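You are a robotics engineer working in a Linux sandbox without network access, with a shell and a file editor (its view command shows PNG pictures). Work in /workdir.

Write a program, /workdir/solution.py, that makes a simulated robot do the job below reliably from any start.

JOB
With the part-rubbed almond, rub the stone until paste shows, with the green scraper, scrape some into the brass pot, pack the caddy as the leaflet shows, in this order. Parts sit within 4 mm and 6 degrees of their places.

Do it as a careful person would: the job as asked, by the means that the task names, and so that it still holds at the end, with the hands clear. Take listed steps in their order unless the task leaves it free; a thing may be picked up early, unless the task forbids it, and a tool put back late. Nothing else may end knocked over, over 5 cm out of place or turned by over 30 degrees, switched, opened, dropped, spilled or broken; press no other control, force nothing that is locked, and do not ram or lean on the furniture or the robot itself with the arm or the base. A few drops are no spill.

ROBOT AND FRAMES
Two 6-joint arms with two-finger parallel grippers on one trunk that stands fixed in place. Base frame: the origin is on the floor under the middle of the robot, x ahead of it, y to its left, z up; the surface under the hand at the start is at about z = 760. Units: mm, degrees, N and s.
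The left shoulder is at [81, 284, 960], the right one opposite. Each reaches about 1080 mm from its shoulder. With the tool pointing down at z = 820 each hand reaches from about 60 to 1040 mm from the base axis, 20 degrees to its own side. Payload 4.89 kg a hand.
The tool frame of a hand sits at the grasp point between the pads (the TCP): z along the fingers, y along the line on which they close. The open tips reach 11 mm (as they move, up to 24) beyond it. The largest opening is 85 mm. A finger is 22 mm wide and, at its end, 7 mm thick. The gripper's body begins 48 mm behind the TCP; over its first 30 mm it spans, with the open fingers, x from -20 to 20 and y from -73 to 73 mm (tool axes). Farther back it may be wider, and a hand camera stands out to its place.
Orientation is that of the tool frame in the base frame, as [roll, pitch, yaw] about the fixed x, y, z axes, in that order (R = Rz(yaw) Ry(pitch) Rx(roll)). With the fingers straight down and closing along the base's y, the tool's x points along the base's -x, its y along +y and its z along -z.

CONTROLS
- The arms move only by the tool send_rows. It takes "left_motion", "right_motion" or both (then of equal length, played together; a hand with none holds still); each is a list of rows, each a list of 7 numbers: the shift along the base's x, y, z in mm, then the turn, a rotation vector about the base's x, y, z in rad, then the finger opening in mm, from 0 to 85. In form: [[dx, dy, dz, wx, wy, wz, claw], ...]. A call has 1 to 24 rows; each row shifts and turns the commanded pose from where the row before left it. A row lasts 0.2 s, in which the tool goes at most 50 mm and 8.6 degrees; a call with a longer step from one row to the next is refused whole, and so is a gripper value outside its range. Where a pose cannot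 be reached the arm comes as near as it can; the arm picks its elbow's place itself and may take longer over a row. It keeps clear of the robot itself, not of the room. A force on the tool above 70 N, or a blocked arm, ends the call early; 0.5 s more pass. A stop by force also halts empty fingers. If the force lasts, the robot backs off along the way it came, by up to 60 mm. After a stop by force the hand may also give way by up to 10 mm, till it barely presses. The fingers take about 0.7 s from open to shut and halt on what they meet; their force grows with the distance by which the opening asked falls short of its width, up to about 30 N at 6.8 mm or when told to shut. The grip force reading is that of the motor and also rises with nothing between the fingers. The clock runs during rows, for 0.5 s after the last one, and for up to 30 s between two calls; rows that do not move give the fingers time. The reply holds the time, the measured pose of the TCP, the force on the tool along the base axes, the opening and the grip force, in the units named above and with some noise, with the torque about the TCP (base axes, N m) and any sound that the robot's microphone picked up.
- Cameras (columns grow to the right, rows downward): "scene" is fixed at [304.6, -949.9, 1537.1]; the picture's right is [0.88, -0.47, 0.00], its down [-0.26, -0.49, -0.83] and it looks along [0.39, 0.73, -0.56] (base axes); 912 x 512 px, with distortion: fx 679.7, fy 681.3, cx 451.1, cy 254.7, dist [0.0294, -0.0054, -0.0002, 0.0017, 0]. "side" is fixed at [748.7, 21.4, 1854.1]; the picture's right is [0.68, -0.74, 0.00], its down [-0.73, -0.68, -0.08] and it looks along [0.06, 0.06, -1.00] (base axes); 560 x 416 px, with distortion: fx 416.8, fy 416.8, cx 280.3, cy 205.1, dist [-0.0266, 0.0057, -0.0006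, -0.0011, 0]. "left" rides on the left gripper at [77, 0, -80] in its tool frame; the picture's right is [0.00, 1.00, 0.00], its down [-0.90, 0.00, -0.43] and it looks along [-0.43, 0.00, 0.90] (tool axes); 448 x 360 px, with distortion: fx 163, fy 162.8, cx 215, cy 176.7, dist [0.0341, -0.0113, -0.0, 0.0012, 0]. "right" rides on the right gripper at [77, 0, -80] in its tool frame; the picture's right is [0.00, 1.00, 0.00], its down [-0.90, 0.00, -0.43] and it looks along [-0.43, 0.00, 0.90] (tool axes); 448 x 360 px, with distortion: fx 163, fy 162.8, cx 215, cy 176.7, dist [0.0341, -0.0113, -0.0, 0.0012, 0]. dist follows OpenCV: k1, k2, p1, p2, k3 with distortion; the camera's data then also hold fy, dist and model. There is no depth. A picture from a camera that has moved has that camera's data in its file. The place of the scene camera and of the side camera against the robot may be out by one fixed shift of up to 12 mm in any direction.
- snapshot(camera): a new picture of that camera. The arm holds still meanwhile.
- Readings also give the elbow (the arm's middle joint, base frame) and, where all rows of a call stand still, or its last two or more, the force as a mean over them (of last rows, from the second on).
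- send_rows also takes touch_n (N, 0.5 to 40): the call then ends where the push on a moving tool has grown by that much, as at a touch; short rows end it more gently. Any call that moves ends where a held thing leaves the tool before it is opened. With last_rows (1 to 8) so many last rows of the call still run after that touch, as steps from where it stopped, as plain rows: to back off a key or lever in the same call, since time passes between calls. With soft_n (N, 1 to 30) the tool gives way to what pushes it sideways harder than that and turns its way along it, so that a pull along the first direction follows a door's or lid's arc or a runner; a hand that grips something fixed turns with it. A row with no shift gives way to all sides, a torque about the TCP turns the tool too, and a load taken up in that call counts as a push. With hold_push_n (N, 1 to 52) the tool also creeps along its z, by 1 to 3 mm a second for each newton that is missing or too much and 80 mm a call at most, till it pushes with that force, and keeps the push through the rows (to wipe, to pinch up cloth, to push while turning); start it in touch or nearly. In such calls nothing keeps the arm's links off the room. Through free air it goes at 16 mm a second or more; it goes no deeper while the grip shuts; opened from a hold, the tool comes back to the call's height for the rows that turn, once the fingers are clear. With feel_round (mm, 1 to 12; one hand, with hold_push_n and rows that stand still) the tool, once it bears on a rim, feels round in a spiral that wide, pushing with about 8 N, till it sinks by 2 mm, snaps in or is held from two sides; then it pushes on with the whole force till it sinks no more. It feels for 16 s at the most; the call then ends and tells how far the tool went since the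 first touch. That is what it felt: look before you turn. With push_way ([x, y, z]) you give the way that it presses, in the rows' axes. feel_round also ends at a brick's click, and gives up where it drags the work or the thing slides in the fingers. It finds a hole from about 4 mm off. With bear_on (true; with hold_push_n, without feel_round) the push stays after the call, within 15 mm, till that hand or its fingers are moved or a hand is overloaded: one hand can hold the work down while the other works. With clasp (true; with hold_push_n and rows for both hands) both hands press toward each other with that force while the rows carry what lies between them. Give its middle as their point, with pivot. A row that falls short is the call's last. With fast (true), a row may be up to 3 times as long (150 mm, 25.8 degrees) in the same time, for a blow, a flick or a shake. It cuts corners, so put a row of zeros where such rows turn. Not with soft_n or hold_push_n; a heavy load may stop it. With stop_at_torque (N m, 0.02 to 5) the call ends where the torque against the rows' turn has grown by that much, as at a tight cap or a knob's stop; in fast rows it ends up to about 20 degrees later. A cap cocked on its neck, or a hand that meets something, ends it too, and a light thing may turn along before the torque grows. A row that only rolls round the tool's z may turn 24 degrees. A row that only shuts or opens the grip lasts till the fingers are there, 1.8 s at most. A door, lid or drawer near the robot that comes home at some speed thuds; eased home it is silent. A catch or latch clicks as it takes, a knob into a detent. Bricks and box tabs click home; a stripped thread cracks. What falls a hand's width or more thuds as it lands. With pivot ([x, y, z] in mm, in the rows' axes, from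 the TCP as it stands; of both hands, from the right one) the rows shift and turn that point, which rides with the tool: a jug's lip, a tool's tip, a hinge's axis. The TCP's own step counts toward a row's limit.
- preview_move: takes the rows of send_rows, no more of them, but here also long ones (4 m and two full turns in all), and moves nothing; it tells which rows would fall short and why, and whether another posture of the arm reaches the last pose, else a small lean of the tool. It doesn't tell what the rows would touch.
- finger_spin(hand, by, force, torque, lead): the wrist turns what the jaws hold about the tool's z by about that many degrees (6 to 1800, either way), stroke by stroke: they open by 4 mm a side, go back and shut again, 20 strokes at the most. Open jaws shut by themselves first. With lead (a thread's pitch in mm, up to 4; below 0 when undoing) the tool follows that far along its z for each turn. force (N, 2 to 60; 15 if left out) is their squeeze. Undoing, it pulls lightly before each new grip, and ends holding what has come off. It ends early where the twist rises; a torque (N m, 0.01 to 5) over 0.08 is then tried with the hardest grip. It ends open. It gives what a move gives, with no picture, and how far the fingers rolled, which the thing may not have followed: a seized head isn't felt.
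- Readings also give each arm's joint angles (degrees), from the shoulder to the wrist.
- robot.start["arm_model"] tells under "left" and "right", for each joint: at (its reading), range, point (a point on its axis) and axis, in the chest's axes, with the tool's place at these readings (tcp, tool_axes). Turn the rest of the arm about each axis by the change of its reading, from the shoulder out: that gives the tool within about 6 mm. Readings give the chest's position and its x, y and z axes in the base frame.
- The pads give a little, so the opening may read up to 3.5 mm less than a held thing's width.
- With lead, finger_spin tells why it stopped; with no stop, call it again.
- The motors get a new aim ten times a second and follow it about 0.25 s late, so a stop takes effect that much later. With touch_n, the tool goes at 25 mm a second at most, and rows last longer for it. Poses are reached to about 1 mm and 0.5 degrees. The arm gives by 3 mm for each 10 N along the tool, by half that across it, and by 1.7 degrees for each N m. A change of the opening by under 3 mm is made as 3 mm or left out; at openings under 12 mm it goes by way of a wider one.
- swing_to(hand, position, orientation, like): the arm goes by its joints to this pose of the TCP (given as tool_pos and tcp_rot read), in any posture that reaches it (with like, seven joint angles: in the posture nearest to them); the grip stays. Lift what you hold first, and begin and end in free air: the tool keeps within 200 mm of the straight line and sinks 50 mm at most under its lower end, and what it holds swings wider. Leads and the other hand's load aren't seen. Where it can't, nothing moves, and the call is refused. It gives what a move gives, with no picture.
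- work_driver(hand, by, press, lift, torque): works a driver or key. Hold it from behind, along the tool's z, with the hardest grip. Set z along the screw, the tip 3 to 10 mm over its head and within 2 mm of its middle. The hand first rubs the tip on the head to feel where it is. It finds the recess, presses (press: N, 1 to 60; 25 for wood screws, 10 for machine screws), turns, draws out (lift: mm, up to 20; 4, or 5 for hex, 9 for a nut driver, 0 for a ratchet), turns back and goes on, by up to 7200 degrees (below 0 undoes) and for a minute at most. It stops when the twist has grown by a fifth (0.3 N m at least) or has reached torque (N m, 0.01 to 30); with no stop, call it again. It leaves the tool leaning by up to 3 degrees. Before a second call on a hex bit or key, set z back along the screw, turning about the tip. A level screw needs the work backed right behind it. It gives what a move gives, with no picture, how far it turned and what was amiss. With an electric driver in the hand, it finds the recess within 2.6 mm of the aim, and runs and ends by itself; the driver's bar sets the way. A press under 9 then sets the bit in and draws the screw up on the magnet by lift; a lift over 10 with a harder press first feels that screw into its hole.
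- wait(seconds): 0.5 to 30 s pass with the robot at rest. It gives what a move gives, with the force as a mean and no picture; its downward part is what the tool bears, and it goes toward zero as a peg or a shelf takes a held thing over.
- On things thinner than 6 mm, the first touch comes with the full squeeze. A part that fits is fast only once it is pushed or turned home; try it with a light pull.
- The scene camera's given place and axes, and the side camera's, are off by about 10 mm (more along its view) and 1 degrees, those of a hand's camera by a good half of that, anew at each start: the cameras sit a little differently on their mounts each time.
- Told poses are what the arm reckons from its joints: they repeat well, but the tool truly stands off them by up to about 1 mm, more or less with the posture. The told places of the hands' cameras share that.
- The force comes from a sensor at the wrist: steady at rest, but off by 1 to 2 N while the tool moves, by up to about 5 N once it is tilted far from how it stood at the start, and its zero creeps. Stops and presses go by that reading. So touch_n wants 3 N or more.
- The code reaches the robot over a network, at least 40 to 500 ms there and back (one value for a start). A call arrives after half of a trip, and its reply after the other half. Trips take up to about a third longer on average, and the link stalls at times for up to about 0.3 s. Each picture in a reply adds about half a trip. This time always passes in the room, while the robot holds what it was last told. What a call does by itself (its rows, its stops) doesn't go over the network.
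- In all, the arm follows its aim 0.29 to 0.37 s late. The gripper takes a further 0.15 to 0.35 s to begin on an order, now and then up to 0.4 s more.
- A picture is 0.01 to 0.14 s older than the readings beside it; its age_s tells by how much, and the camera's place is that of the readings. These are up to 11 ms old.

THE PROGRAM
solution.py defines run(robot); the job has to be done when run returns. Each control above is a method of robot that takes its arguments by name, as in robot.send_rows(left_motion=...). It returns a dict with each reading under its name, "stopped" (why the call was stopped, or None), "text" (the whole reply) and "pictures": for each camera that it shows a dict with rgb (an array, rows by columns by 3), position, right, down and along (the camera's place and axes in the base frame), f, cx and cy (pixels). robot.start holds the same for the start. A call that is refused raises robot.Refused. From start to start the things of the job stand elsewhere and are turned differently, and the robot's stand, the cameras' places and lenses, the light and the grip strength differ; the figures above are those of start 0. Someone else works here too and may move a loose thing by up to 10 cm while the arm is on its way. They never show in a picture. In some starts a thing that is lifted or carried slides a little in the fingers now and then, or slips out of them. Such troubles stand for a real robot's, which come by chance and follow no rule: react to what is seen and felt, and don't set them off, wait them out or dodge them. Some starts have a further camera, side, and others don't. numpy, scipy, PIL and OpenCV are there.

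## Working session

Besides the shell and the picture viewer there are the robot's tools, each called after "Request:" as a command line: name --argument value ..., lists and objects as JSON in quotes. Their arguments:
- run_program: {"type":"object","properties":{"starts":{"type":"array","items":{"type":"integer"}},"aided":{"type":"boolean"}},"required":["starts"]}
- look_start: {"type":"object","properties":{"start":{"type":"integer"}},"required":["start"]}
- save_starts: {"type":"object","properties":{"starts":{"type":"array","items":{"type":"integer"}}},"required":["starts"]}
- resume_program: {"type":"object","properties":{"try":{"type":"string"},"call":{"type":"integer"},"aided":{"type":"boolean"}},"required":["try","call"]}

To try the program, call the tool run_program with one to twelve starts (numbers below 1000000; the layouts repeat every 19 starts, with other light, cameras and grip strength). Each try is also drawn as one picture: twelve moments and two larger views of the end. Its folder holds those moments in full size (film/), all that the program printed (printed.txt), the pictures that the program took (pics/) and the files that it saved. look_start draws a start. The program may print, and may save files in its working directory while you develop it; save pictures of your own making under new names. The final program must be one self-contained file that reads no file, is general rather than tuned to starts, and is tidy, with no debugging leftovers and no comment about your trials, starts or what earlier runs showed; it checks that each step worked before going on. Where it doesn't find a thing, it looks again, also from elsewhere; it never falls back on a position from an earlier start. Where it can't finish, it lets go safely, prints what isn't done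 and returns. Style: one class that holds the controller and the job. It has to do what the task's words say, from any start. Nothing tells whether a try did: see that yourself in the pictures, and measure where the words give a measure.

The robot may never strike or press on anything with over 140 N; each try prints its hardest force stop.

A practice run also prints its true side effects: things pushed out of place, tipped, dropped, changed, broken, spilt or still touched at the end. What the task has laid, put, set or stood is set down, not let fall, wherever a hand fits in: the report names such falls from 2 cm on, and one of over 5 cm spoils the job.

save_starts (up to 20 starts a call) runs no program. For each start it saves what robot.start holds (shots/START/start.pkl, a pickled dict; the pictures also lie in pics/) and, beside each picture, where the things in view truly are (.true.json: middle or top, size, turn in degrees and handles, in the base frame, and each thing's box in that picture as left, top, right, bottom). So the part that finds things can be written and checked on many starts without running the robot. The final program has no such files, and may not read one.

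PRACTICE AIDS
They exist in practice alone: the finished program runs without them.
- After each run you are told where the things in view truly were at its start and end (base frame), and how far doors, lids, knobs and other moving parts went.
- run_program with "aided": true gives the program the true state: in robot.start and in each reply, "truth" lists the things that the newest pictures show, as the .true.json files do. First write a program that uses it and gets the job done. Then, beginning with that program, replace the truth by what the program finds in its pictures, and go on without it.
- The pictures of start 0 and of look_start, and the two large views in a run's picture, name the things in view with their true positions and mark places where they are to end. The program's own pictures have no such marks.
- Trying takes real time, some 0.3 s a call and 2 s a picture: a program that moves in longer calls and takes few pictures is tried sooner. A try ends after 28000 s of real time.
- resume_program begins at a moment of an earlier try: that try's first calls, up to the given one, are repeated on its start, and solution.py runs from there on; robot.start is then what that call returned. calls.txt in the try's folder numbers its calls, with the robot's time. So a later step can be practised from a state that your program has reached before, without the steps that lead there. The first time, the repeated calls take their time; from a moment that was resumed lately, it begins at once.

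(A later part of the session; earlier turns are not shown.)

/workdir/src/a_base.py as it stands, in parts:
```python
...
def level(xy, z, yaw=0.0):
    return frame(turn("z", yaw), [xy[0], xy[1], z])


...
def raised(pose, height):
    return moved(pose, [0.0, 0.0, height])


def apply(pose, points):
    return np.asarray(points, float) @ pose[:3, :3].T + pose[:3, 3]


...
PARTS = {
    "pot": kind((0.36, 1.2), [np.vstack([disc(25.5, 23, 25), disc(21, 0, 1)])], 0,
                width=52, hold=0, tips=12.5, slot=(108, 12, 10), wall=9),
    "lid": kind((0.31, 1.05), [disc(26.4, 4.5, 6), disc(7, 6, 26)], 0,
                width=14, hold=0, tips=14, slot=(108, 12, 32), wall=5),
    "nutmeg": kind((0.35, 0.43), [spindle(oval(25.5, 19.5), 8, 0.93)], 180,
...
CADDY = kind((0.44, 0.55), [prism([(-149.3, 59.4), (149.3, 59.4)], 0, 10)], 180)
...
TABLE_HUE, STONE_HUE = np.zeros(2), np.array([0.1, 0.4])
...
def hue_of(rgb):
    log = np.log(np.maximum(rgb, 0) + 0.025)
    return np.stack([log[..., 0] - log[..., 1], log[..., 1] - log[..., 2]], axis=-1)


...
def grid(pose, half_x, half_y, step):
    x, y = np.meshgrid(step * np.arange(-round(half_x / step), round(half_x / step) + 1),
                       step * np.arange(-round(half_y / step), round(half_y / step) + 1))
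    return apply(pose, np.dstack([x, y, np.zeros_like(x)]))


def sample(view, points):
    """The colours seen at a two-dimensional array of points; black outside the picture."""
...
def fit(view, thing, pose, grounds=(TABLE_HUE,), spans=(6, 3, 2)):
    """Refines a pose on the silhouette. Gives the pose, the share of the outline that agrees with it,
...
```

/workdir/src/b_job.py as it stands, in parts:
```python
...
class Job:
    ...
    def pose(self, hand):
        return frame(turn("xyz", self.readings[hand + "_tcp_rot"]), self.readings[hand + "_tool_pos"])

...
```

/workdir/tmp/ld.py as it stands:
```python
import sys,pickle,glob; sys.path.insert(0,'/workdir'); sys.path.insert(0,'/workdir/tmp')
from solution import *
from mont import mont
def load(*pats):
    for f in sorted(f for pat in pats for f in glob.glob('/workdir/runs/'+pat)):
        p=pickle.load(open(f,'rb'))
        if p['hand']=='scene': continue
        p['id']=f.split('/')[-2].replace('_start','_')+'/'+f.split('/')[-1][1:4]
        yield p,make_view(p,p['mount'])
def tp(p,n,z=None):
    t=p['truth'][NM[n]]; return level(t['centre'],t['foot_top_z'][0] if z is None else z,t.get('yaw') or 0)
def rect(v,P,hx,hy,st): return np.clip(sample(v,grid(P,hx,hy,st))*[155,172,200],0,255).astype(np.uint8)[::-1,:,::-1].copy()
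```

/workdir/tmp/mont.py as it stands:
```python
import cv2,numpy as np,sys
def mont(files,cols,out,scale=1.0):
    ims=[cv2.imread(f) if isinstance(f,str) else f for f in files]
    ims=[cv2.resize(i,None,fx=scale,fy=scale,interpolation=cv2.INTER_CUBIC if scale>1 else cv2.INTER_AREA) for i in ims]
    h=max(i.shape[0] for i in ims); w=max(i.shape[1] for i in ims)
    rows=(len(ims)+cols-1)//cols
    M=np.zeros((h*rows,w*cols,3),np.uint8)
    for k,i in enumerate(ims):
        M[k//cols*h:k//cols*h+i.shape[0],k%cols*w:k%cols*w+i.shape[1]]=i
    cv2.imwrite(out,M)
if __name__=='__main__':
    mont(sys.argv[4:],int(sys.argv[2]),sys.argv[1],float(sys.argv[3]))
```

```bash
cd /workdir/tmp && cat > t15.py <<'E'
from ld import *
ims=[]; np.set_printoptions(precision=2)
for p,v in load('04*/v*_fill_pot.pkl','04*/v*_locate.pkl','04*/v*_locate_stone.pkl'):
    if not p['held'] or p['held'][0]!='scraper': continue
    P=tp(p,'pot'); B=p['tool']@np.linalg.inv(p['held'][1])
    bl=sample(v,grid(B@level((53,0),2),5,7,1)); h=hue_of(bl)
    s=f"{p['id']} blade {np.mean(h[...,0]>-0.4):.2f} {np.percentile(h[...,0],[10,50,90])}"
    a=rect(v,B@level((45,0),2),30,30,0.4); b=np.zeros_like(a)
    if np.linalg.norm(v.pose[:2,3]-P[:2,3])<90:
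        g=grid(raised(P,5),18,18,0.5); f=sample(v,g); m=np.linalg.norm(g-raised(P,5)[:3,3],axis=2)<16; hh=hue_of(f)
        s+=f" dab {np.sqrt(np.sum((hh[...,1]<0.55)&m)*.25*4/np.pi):.1f} {np.percentile(hh[m][:,1],[2,10,50,90])} bright {np.percentile(f[m][:,1],[2,50,98])}"
        b=rect(v,raised(P,5),30,30,0.4)
    print(s); ims+= [np.vstack([a,b])]
mont(ims,9,'o.png',1)
E
python3 t15.py
```

```text
040_12/149 blade 0.00 [-0.7  -0.67 -0.64]
040_12/161 blade 0.48 [-0.62 -0.45  0.06]
040_12/163 blade 0.41 [-0.82 -0.63  0.03] dab 0.0 [1.09 1.13 1.2  1.28] bright [0.39 0.47 0.57]
040_12/181 blade 0.21 [-0.73 -0.69 -0.01]
040_12/197 blade 0.33 [-0.67 -0.62  0.05]
040_12/199 blade 0.32 [-0.85 -0.77  0.02] dab 12.1 [0.24 0.34 1.21 1.35] bright [0.32 0.44 0.65]
040_12/217 blade 0.15 [-0.86 -0.82 -0.16] dab 15.4 [0.23 0.25 1.15 1.32] bright [0.29 0.45 0.8 ]
040_12/219 blade 0.16 [-0.89 -0.85 -0.11]
040_12/221 blade 0.15 [-0.76 -0.72 -0.11]
040_12/251 blade 0.25 [-0.7  -0.66  0.04]
040_12/263 blade 0.35 [-0.62 -0.55  0.06]
040_12/265 blade 0.33 [-0.83 -0.74  0.03] dab 15.5 [0.23 0.26 1.13 1.29] bright [0.3  0.46 0.72]
040_12/267 blade 0.32 [-0.86 -0.79  0.02]
040_12/300 blade 0.34 [-0.71 -0.64  0.05]
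040_12/312 blade 0.35 [-0.69 -0.63  0.06]
040_12/314 blade 0.33 [-0.83 -0.76  0.03] dab 15.4 [0.23 0.26 1.14 1.29] bright [0.3  0.44 0.73]
040_12/316 blade 0.30 [-0.87 -0.82  0.02]
040_12/349 blade 0.38 [-0.68 -0.61  0.06]
040_12/361 blade 0.41 [-0.64 -0.53  0.06]
040_12/363 blade 0.33 [-0.81 -0.74  0.03] dab 15.5 [0.22 0.25 1.12 1.27] bright [0.31 0.45 0.78]
040_12/365 blade 0.30 [-0.86 -0.8   0.02]
040_12/398 blade 0.45 [-0.69 -0.51  0.06]
040_12/410 blade 0.50 [-0.6  -0.41  0.06]
040_12/412 blade 0.42 [-0.81 -0.63  0.03] dab 15.5 [0.23 0.25 1.12 1.27] bright [0.3  0.46 0.78]
040_12/430 blade 0.21 [-0.7  -0.66 -0.02]
040_12/446 blade 0.24 [-0.65 -0.61  0.02]
040_12/448 blade 0.22 [-0.83 -0.77 -0.01] dab 17.2 [0.23 0.25 1.09 1.31] bright [0.25 0.43 0.81]
040_12/450 blade 0.22 [-0.87 -0.83 -0.01]
040_12/481 blade 0.25 [-0.69 -0.64  0.03]
040_12/493 blade 0.25 [-0.62 -0.56  0.03]
040_12/495 blade 0.21 [-0.82 -0.77 -0.01] dab 17.4 [0.23 0.25 1.08 1.28] bright [0.29 0.46 0.77]
040_12/497 blade 0.24 [-0.84 -0.8  -0.  ]
040_13/132 blade 0.00 [-0.87 -0.84 -0.82]
040_13/150 blade 0.00 [-0.86 -0.84 -0.81]
040_13/169 blade 0.00 [-0.87 -0.85 -0.81]
040_13/185 blade 0.00 [-0.88 -0.85 -0.83]
040_13/203 blade 0.00 [-0.88 -0.86 -0.82]
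040_13/221 blade 0.00 [-0.87 -0.84 -0.81]
041_3/113 blade 0.00 [-0.89 -0.87 -0.81]
041_3/135 blade 0.00 [-0.9  -0.87 -0.81]
041_7/086 blade 0.00 [-0.8  -0.76 -0.72] dab 0.0 [1.04 1.12 1.24 1.39] bright [0.52 0.67 0.83]
041_7/104 blade 0.15 [-0.77 -0.73 -0.13] dab 0.0 [1.09 1.13 1.22 1.34] bright [0.37 0.53 0.63]
041_7/112 blade 0.05 [-0.79 -0.75 -0.69] dab 9.2 [0.25 0.7  1.2  1.42] bright [0.51 0.66 0.84]
041_7/130 blade 0.08 [-0.79 -0.74 -0.51] dab 8.8 [0.26 0.76 1.26 1.39] bright [0.37 0.5  0.66]
041_7/138 blade 0.00 [-0.79 -0.75 -0.71] dab 10.8 [0.24 0.47 1.23 1.39] bright [0.37 0.5  0.83]
```

View /workdir/tmp/o.png

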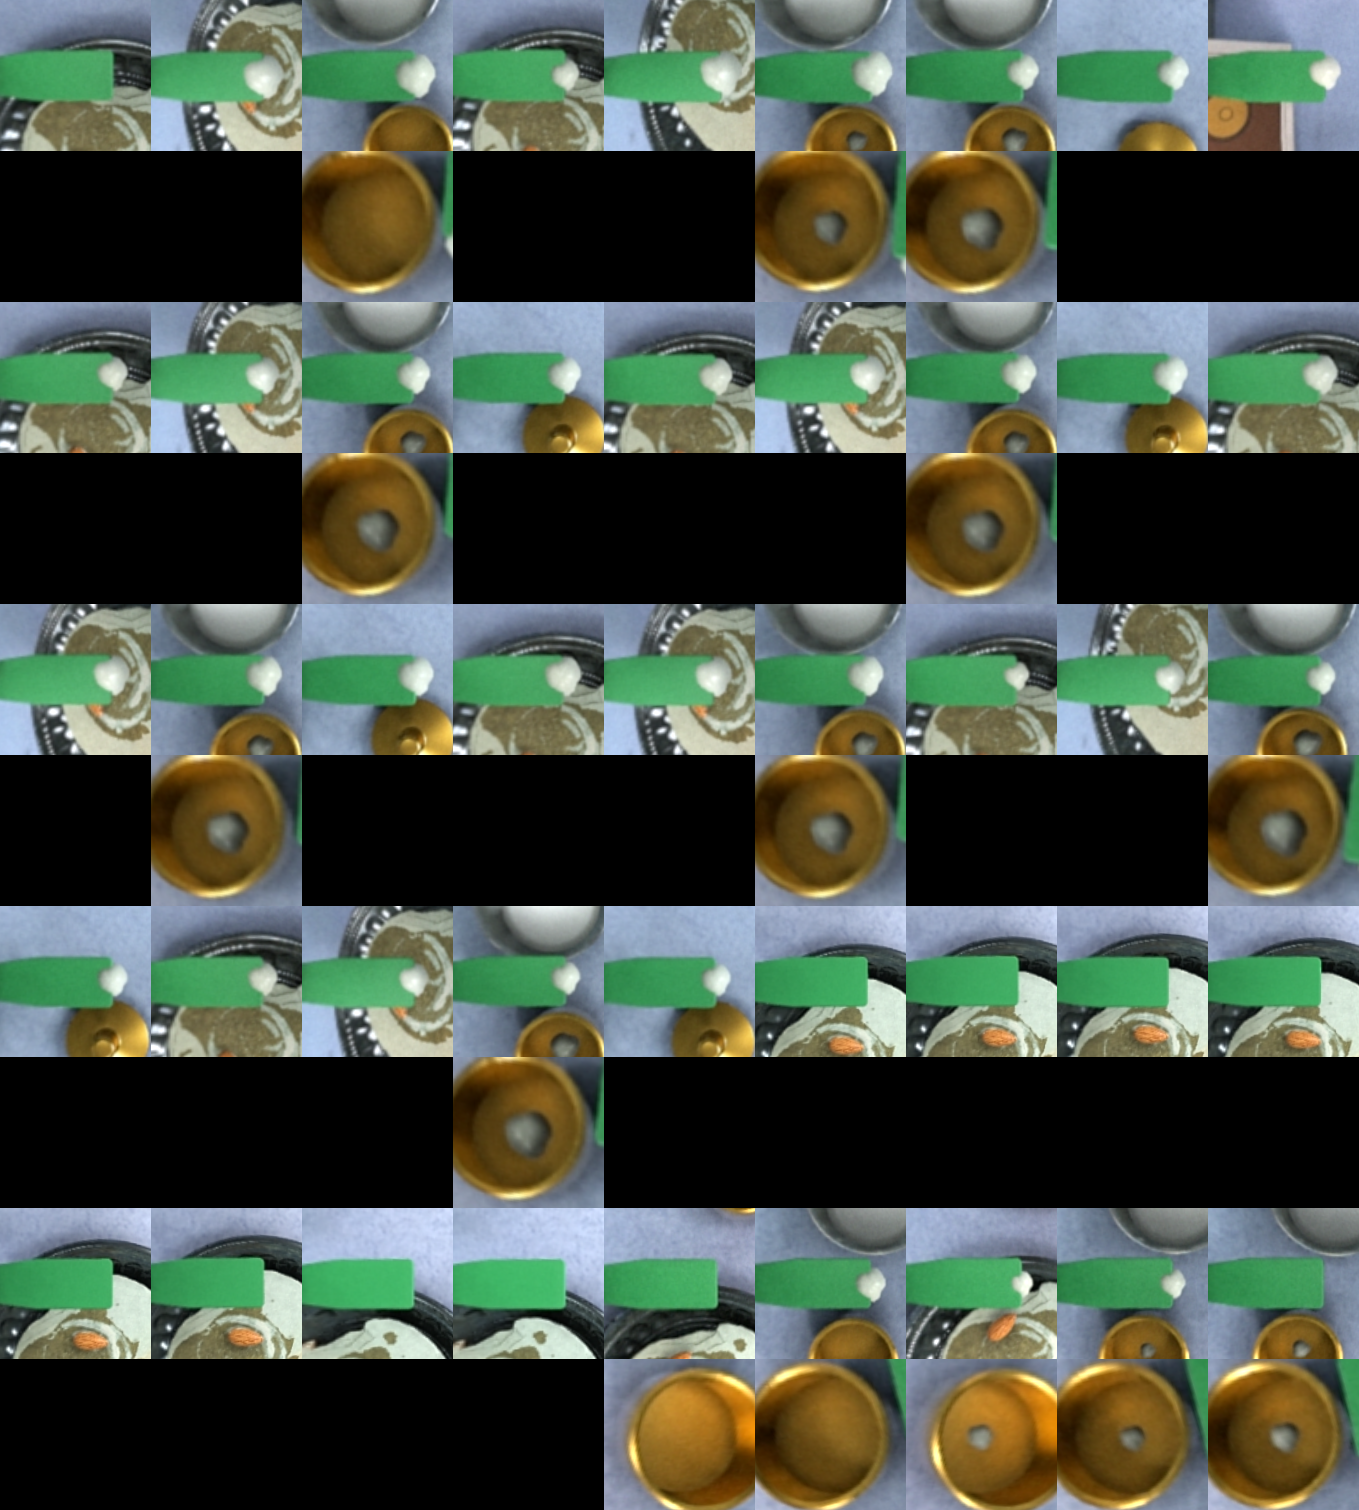

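```bash
cd /workdir && for r in runs/040* runs/041*; do echo $r; grep -h -A3 "in hand" $r/log.txt | grep -E "in hand|high" | tr -d '\n' | sed 's/  in hand/\n/g' | grep high | cut -c1-100; echo; done
```

```text
runs/040_start12
 scraper off [1.3 0.3] yaw 0.4 foot -10.3 tilt 6  high 9.6
 scraper off [0.9 0.3] yaw -0.3 foot -11.6 tilt 5  high 11.3

runs/040_start13
 scraper off [-0.2 -0.2] yaw -0.5 foot 0.4 tilt 0  high 0.1
 scraper off [ 0.2 -0.2] yaw 0.5 foot -0.4 tilt 0  high -0.1

runs/041_start0
 pot off [ 0.5 -0.1] yaw -71.2 foot -0.7 tilt 0  high 0.3
 nutmeg off [-0.9 -0.1] yaw 0.5 foot 0.4 tilt 0  high 0.3
 turmeric off [-1.1  0.1] yaw 0.6 foot 0.3 tilt 1  high 0.1
 scraper off [-1. -0.] yaw -0.4 foot 0.2 tilt 0  high 0.0
 spatula off [ 0.3 -0.3] yaw -0.2 foot -0.1 tilt 0  high -0.1

runs/041_start1

runs/041_start12
 pot off [-0.7  0.1] yaw -85.0 foot -0.1 tilt 1  high 0.0
 lid off [0.3 0. ] yaw -91.0 foot -0.5 tilt 1  high -1.9
 turmeric off [1.1 0.3] yaw 0.4 foot -0.0 tilt 3  high -0.2
 sandalwood off [ 0.6 -0.4] yaw -0.3 foot 0.8 tilt 2  high -1.4
 scraper off [-0.3 -0.7] yaw 0.5 foot -0.1 tilt 0  high -0.3
 spatula off [ 1.5 -0.7] yaw 0.2 foot -0.2 tilt 0  high -0.1

runs/041_start13
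 lid off [-0.1  0.2] yaw -98.6 foot -0.1 tilt 0  high -1.8
 nutmeg off [-0.5  0.2] yaw -0.3 foot -0.4 tilt 0  high 2.1
 turmeric off [-0.5 -0.2] yaw 0.0 foot -0.4 tilt 0  high 0.2
 scraper off [-0.5  0.1] yaw 0.2 foot -0.5 tilt 0  high 0.5
 spatula off [-0.3 -0.5] yaw 0.5 foot -0.3 tilt 0  high 0.1

runs/041_start14

runs/041_start17
 pot off [ 0.1 -0.6] yaw -91.9 foot -0.3 tilt 0  high 0.2
 lid off [-0.7 -0.2] yaw -89.4 foot 0.1 tilt 0  high -2.0
 nutmeg off [-449.8  -85.5] yaw 92.5 foot -22.9 tilt 0  high 6.8
 turmeric off [0.4 0.2] yaw -0.5 foot 0.1 tilt 1  high -0.1

runs/041_start18
 pot off [-0.2 -0.2] yaw -103.2 foot -0.0 tilt 1  high -0.2
 nutmeg off [ 0.3 -0.4] yaw 0.3 foot 0.3 tilt 0  high 1.5
 turmeric off [ 1.1 -0.1] yaw 0.5 foot 0.1 tilt 7  high -0.3
 sandalwood off [ 0.5 -0.1] yaw 179.3 foot 0.3 tilt 0  high 0.2
 scraper off [ 0.4 -0.1] yaw 0.6 foot -5.8 tilt 3  high 5.2

runs/041_start2
 lid off [ 0.7 -0.5] yaw -86.9 foot 0.6 tilt 0  high 2.0

runs/041_start3
 scraper off [-0.5  0.5] yaw 0.0 foot -2.1 tilt 1  high 1.7

runs/041_start5
 scraper off [-1.6  0.2] yaw -0.2 foot -0.3 tilt 0  high 0.2

runs/041_start7

runs/041_start9
 pot off [ 0.2 -1.4] yaw -110.7 foot 0.1 tilt 0  high 0.1
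 lid off [-0.2 -1.1] yaw -82.8 foot 0.4 tilt 0  high -2.2
 turmeric off [ 1.3 -0.8] yaw 0.5 foot 0.2 tilt 0  high 0.1
 spatula off [1.4 0.8] yaw 0.2 foot 0.1 tilt 0  high 0.2
```

```bash
cd /workdir/tmp && cat > t16.py <<'E'
from ld import *
from collections import defaultdict
np.set_printoptions(precision=1); R=defaultdict(list); ims=[]
for p,v in load('04*/v*_see_caddy.pkl'):
    if not p['held']: continue
    n,g=p['held']; B=p['tool']@np.linalg.inv(g); K=PARTS[n]; P=tp(p,n)
    q,a,l=fit(v,K,B,(CADDY.hue,0.72*CADDY.hue,TABLE_HUE),(5,3,2))
    R[n].append('%.1f/%.1f(%.2f)'%(apply(np.linalg.inv(B),q[:3,3])[0],apply(np.linalg.inv(B),P[:3,3])[0],a))
    if p['id'][:6] in('041_9/','041_13'): ims.append(np.ascontiguousarray(p['rgb'][60:,70:380,::-1]))
for n in R: print(n,*R[n])
mont(ims,5,'o.png',1)
E
python3 t16.py
```

```text
pot -1.2/-0.1(0.70) -0.4/0.3(0.48) -0.7/-0.3(0.50) -1.3/-0.2(0.60) -0.6/-0.1(0.46) -5.2/0.4(0.78) -0.7/0.6(0.65) -0.3/0.6(0.65)
lid 1.7/0.4(0.58) 1.0/0.1(0.67) 0.4/-0.5(0.63) 0.7/-0.9(0.68) 0.9/-0.4(0.66) 0.7/0.3(0.58) 0.4/0.8(0.57) 1.1/0.3(0.64)
nutmeg 2.9/-0.8(0.47) -0.2/0.0(0.31) 5.9/-511.0(0.26) -0.5/1.5(0.58) -1.1/0.3(0.48)
turmeric -0.3/-0.5(0.69) -1.8/0.8(0.83) -1.1/0.1(0.68) -0.9/0.1(0.83) 0.6/0.0(0.69) 0.2/1.3(0.91)
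sandalwood 1.1/0.3(0.66) 2.3/1.1(0.62) -0.2/-0.3(0.68) 0.0/-0.1(0.60) -0.0/0.1(0.52) -0.2/0.1(0.61)
scraper 1.5/-0.6(0.53) -0.4/0.3(0.75) -0.6/-0.4(0.68) -0.3/-0.4(0.78) 0.9/0.6(0.75) 1.4/-1.1(0.61) -0.3/-0.3(0.67)
spatula 0.1/0.9(0.57) 0.0/0.9(0.76) 0.7/0.2(0.43) 0.4/1.0(0.59) -0.1/0.9(0.55) 1.5/2.1(0.39)
```

View /workdir/tmp/o.png

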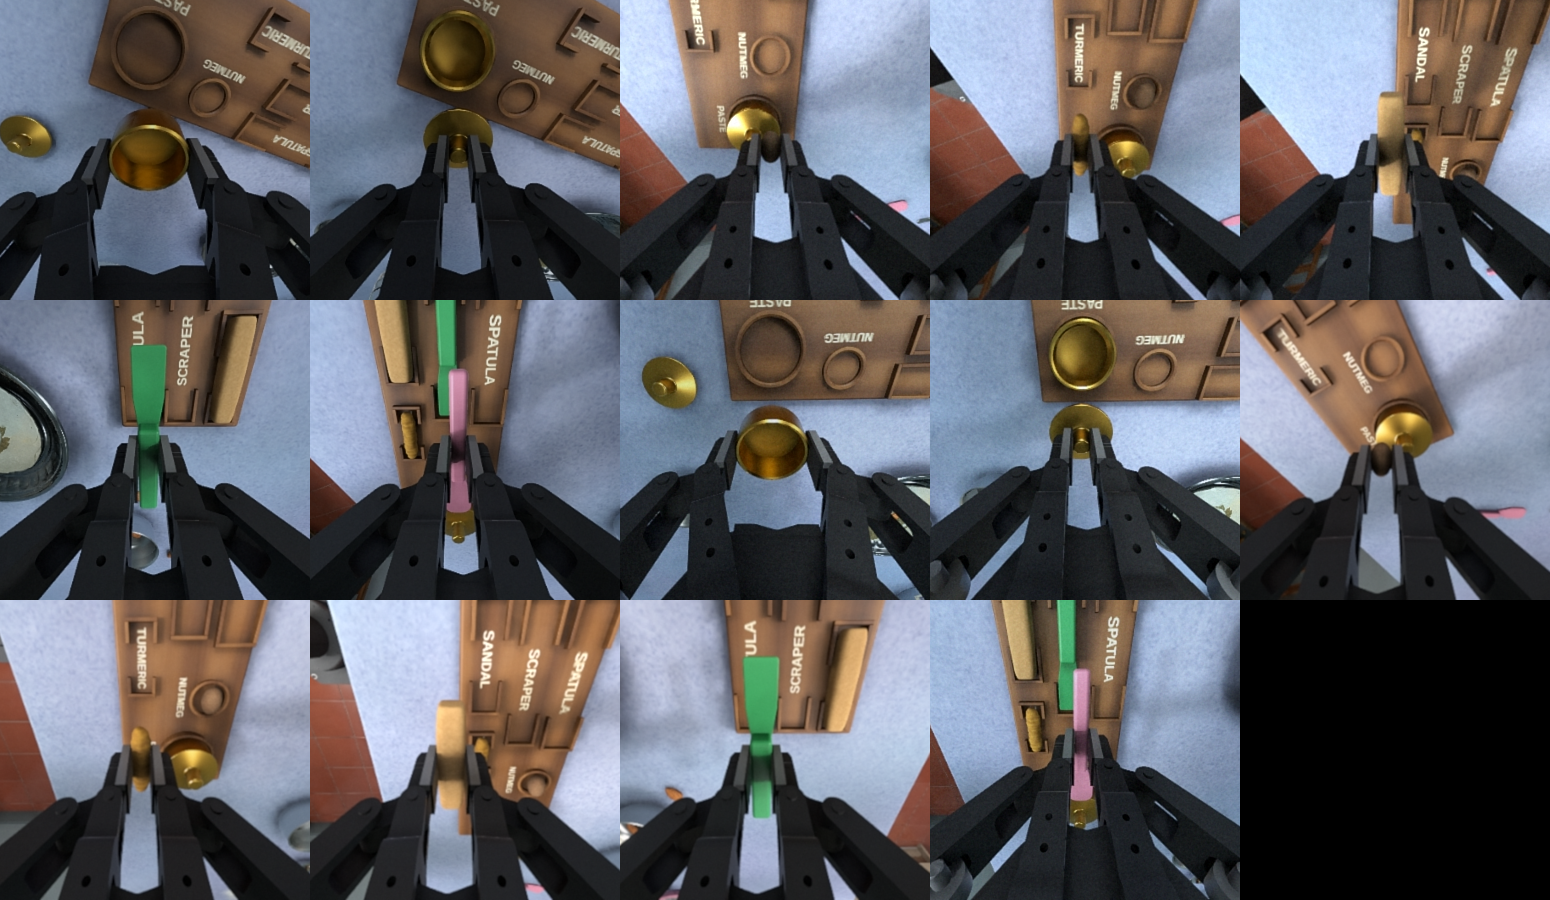

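```bash
cd /workdir && sed -n 1,45p runs/041_start2/log.txt | cut -c1-140; grep -h PACKED runs/041*/log.txt | sort | cut -c1-70 | awk '{printf "%s;", $0} END {print ""}' | sed 's/  PACKED //g; s/off //g; s/yaw/y/g; s/foot/f/g; s/tilt/t/g'
```

```text
layout 2 pack
  found 3 caddy off [-2.4  0.9] yaw -1.0 foot 0.0 tilt 0 
  mount left [-4.4  1.   1.3  0.4 -0.   0.6] caddy off [-0.4 -0.9] yaw -0.3 foot 0.0 tilt 0
  mount right [ 0.2 -3.  -4.9 -0.5 -0.6  0.8] caddy off [-0.9 -0.9] yaw -0.1 foot 0.0 tilt 0
[21 t50] pack ['pot']
[21 t50] pick ['pot']
  found 25 pot off [0.  0.2] yaw -80.0 foot 0.0 tilt 0 
   33 caddy off [-0.9 -1.8] yaw -0.0 foot 0.0 tilt 0
  in hand pot off [0.6 0.1] yaw -79.4 foot -6.1 tilt 1
     35 [631.0, 6.0, 819.5] [0.0, -0.2, -1.2] 50.7 42.5 
     36 [630.7, 5.0, 819.8] [-0.1, 0.2, -1.5] 50.7 42.7 
     37 [631.1, 5.1, 808.8] [0.1, 0.2, 0.7] 50.7 42.4 touch
  high 6.0
   43 caddy off [-1.4 -1.8] yaw -0.2 foot 0.0 tilt 0
  PACKED pot off [0.7 1.1] yaw -150.0 foot 0.0 tilt 0
[43 t85] pack ['lid']
[43 t85] pick ['lid']
  found 45 lid off [ 0.5 -1.1] yaw -86.0 foot 0.0 tilt 0 
   53 caddy off [-1.9 -1.9] yaw -0.2 foot 0.0 tilt 0
  in hand lid off [ 0.7 -0.5] yaw -86.9 foot 0.6 tilt 0
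     55 [630.4, 7.0, 843.6] [0.3, 0.1, -0.8] 14.0 43.1 
     56 [630.5, 6.5, 832.8] [-0.7, -0.7, 0.5] 14.0 42.7 touch
  high 2.0
   61 caddy off [-1.5 -1.8] yaw 0.1 foot 0.0 tilt 0
  PACKED lid off [1.6 1.4] yaw -157.0 foot -2.0 tilt 0
[61 t113] pack ['nutmeg']
[61 t113] pick ['nutmeg']
  found 64 nutmeg off [0.7 0.1] yaw -1.1 foot 0.0 tilt 0 
  FAIL 71 the fingers did not close on the nutmeg
[73 t141] pack ['nutmeg']
[73 t141] pick ['nutmeg']
  FAIL 129 the nutmeg is nowhere to be seen
[130 t272] pack ['turmeric']
[130 t272] pick ['turmeric']
  found 137 turmeric off [ 0.3 -0.2] yaw 0.2 foot 0.0 tilt 0 
  FAIL 143 the fingers did not close on the turmeric
[145 t307] pack ['turmeric']
[145 t307] pick ['turmeric']
  FAIL 185 the turmeric is nowhere to be seen
lid [ 0.7 -0.7] y -12.0 f -2.0 t 0;lid [-0.6 -0.8] y 8.0 f -2.0 t 0;lid [-0.8  1.1] y 7.0 f -2.0 t 0;lid [0.8 0.5] y 45.0 f -2.0 t 0;lid [1.1 1.2] y 140.0 f -2.0 t 0;lid [1.3 1.3] y 8.0 f -2.0 t 0;lid [1.6 1.4] y -157.0 f -2.0 t 0;lid [1.7 0.9] y 14.0 f -2.0 t 0;nutmeg [-0.5  1.3] y -3.0 f 0.0 t 0;nutmeg [-1.5  0. ] y 0.0 f 0.0 t 0;nutmeg [-452.5  -81.7] y 92.0 f -10.0 t 0;nutmeg [0.8 0.3] y 1.0 f 0.0 t 0;nutmeg [2.1 0.7] y 0.0 f 0.0 t 0;pot [-0.2  0.4] y -16.0 f 0.0 t 0;pot [-0.6 -0.8] y 5.0 f 0.0 t 0;pot [0.2 1.1] y -22.0 f 0.0 t 0;pot [0.4 0.1] y 14.0 f 0.0 t 0;pot [0.5 1.4] y 34.0 f 0.0 t 0;pot [0.7 1.1] y -150.0 f 0.0 t 0;pot [0.8 0.5] y 15.0 f 0.0 t 0;pot [0.9 0.2] y -174.0 f 0.0 t 0;sandalwood [ 0.8 -1.4] y 0.0 f 0.0 t 0;sandalwood [ 1.7 -0.5] y 0.0 f 0.0 t 0;sandalwood [-0.6  0.7] y 0.0 f 0.0 t 0;sandalwood [0.5 0.8] y -180.0 f 0.0 t 0;sandalwood [1.  0.9] y 179.0 f 0.0 t 0;sandalwood [2.2 0. ] y 0.0 f 0.0 t 0;scraper [ 0.5 -0.3] y 0.0 f 0.0 t 0;scraper [ 0.6 -0.9] y 0.0 f 0.0 t 0;scraper [-0.2 -0.2] y 1.0 f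 0.0 t 0;scraper [-1.   0.4] y 0.0 f 0.0 t 0;scraper [-2.   1.3] y 0.0 f 0.0 t 0;scraper [0.1 1.1] y -1.0 f 0.0 t 0;scraper [0.7 1. ] y 1.0 f 0.0 t 0;spatula [ 0.4 -1. ] y 1.0 f 0.0 t 0;spatula [-0.3  0.3] y 1.0 f 0.0 t 0;spatula [1.4 0.3] y -1.0 f 0.0 t 0;turmeric [ 1.1 -0.3] y -1.0 f 0.0 t 0;turmeric [-0.5  0.2] y -1.0 f 0.0 t 0;turmeric [0.2 0.7] y 1.0 f 0.0 t 0;turmeric [0.4 0.9] y 0.0 f 0.0 t 0;turmeric [0.5 0.9] y 0.0 f 0.0 t 0;turmeric [1.8 0.5] y 1.0 f 0.0 t 0;
```

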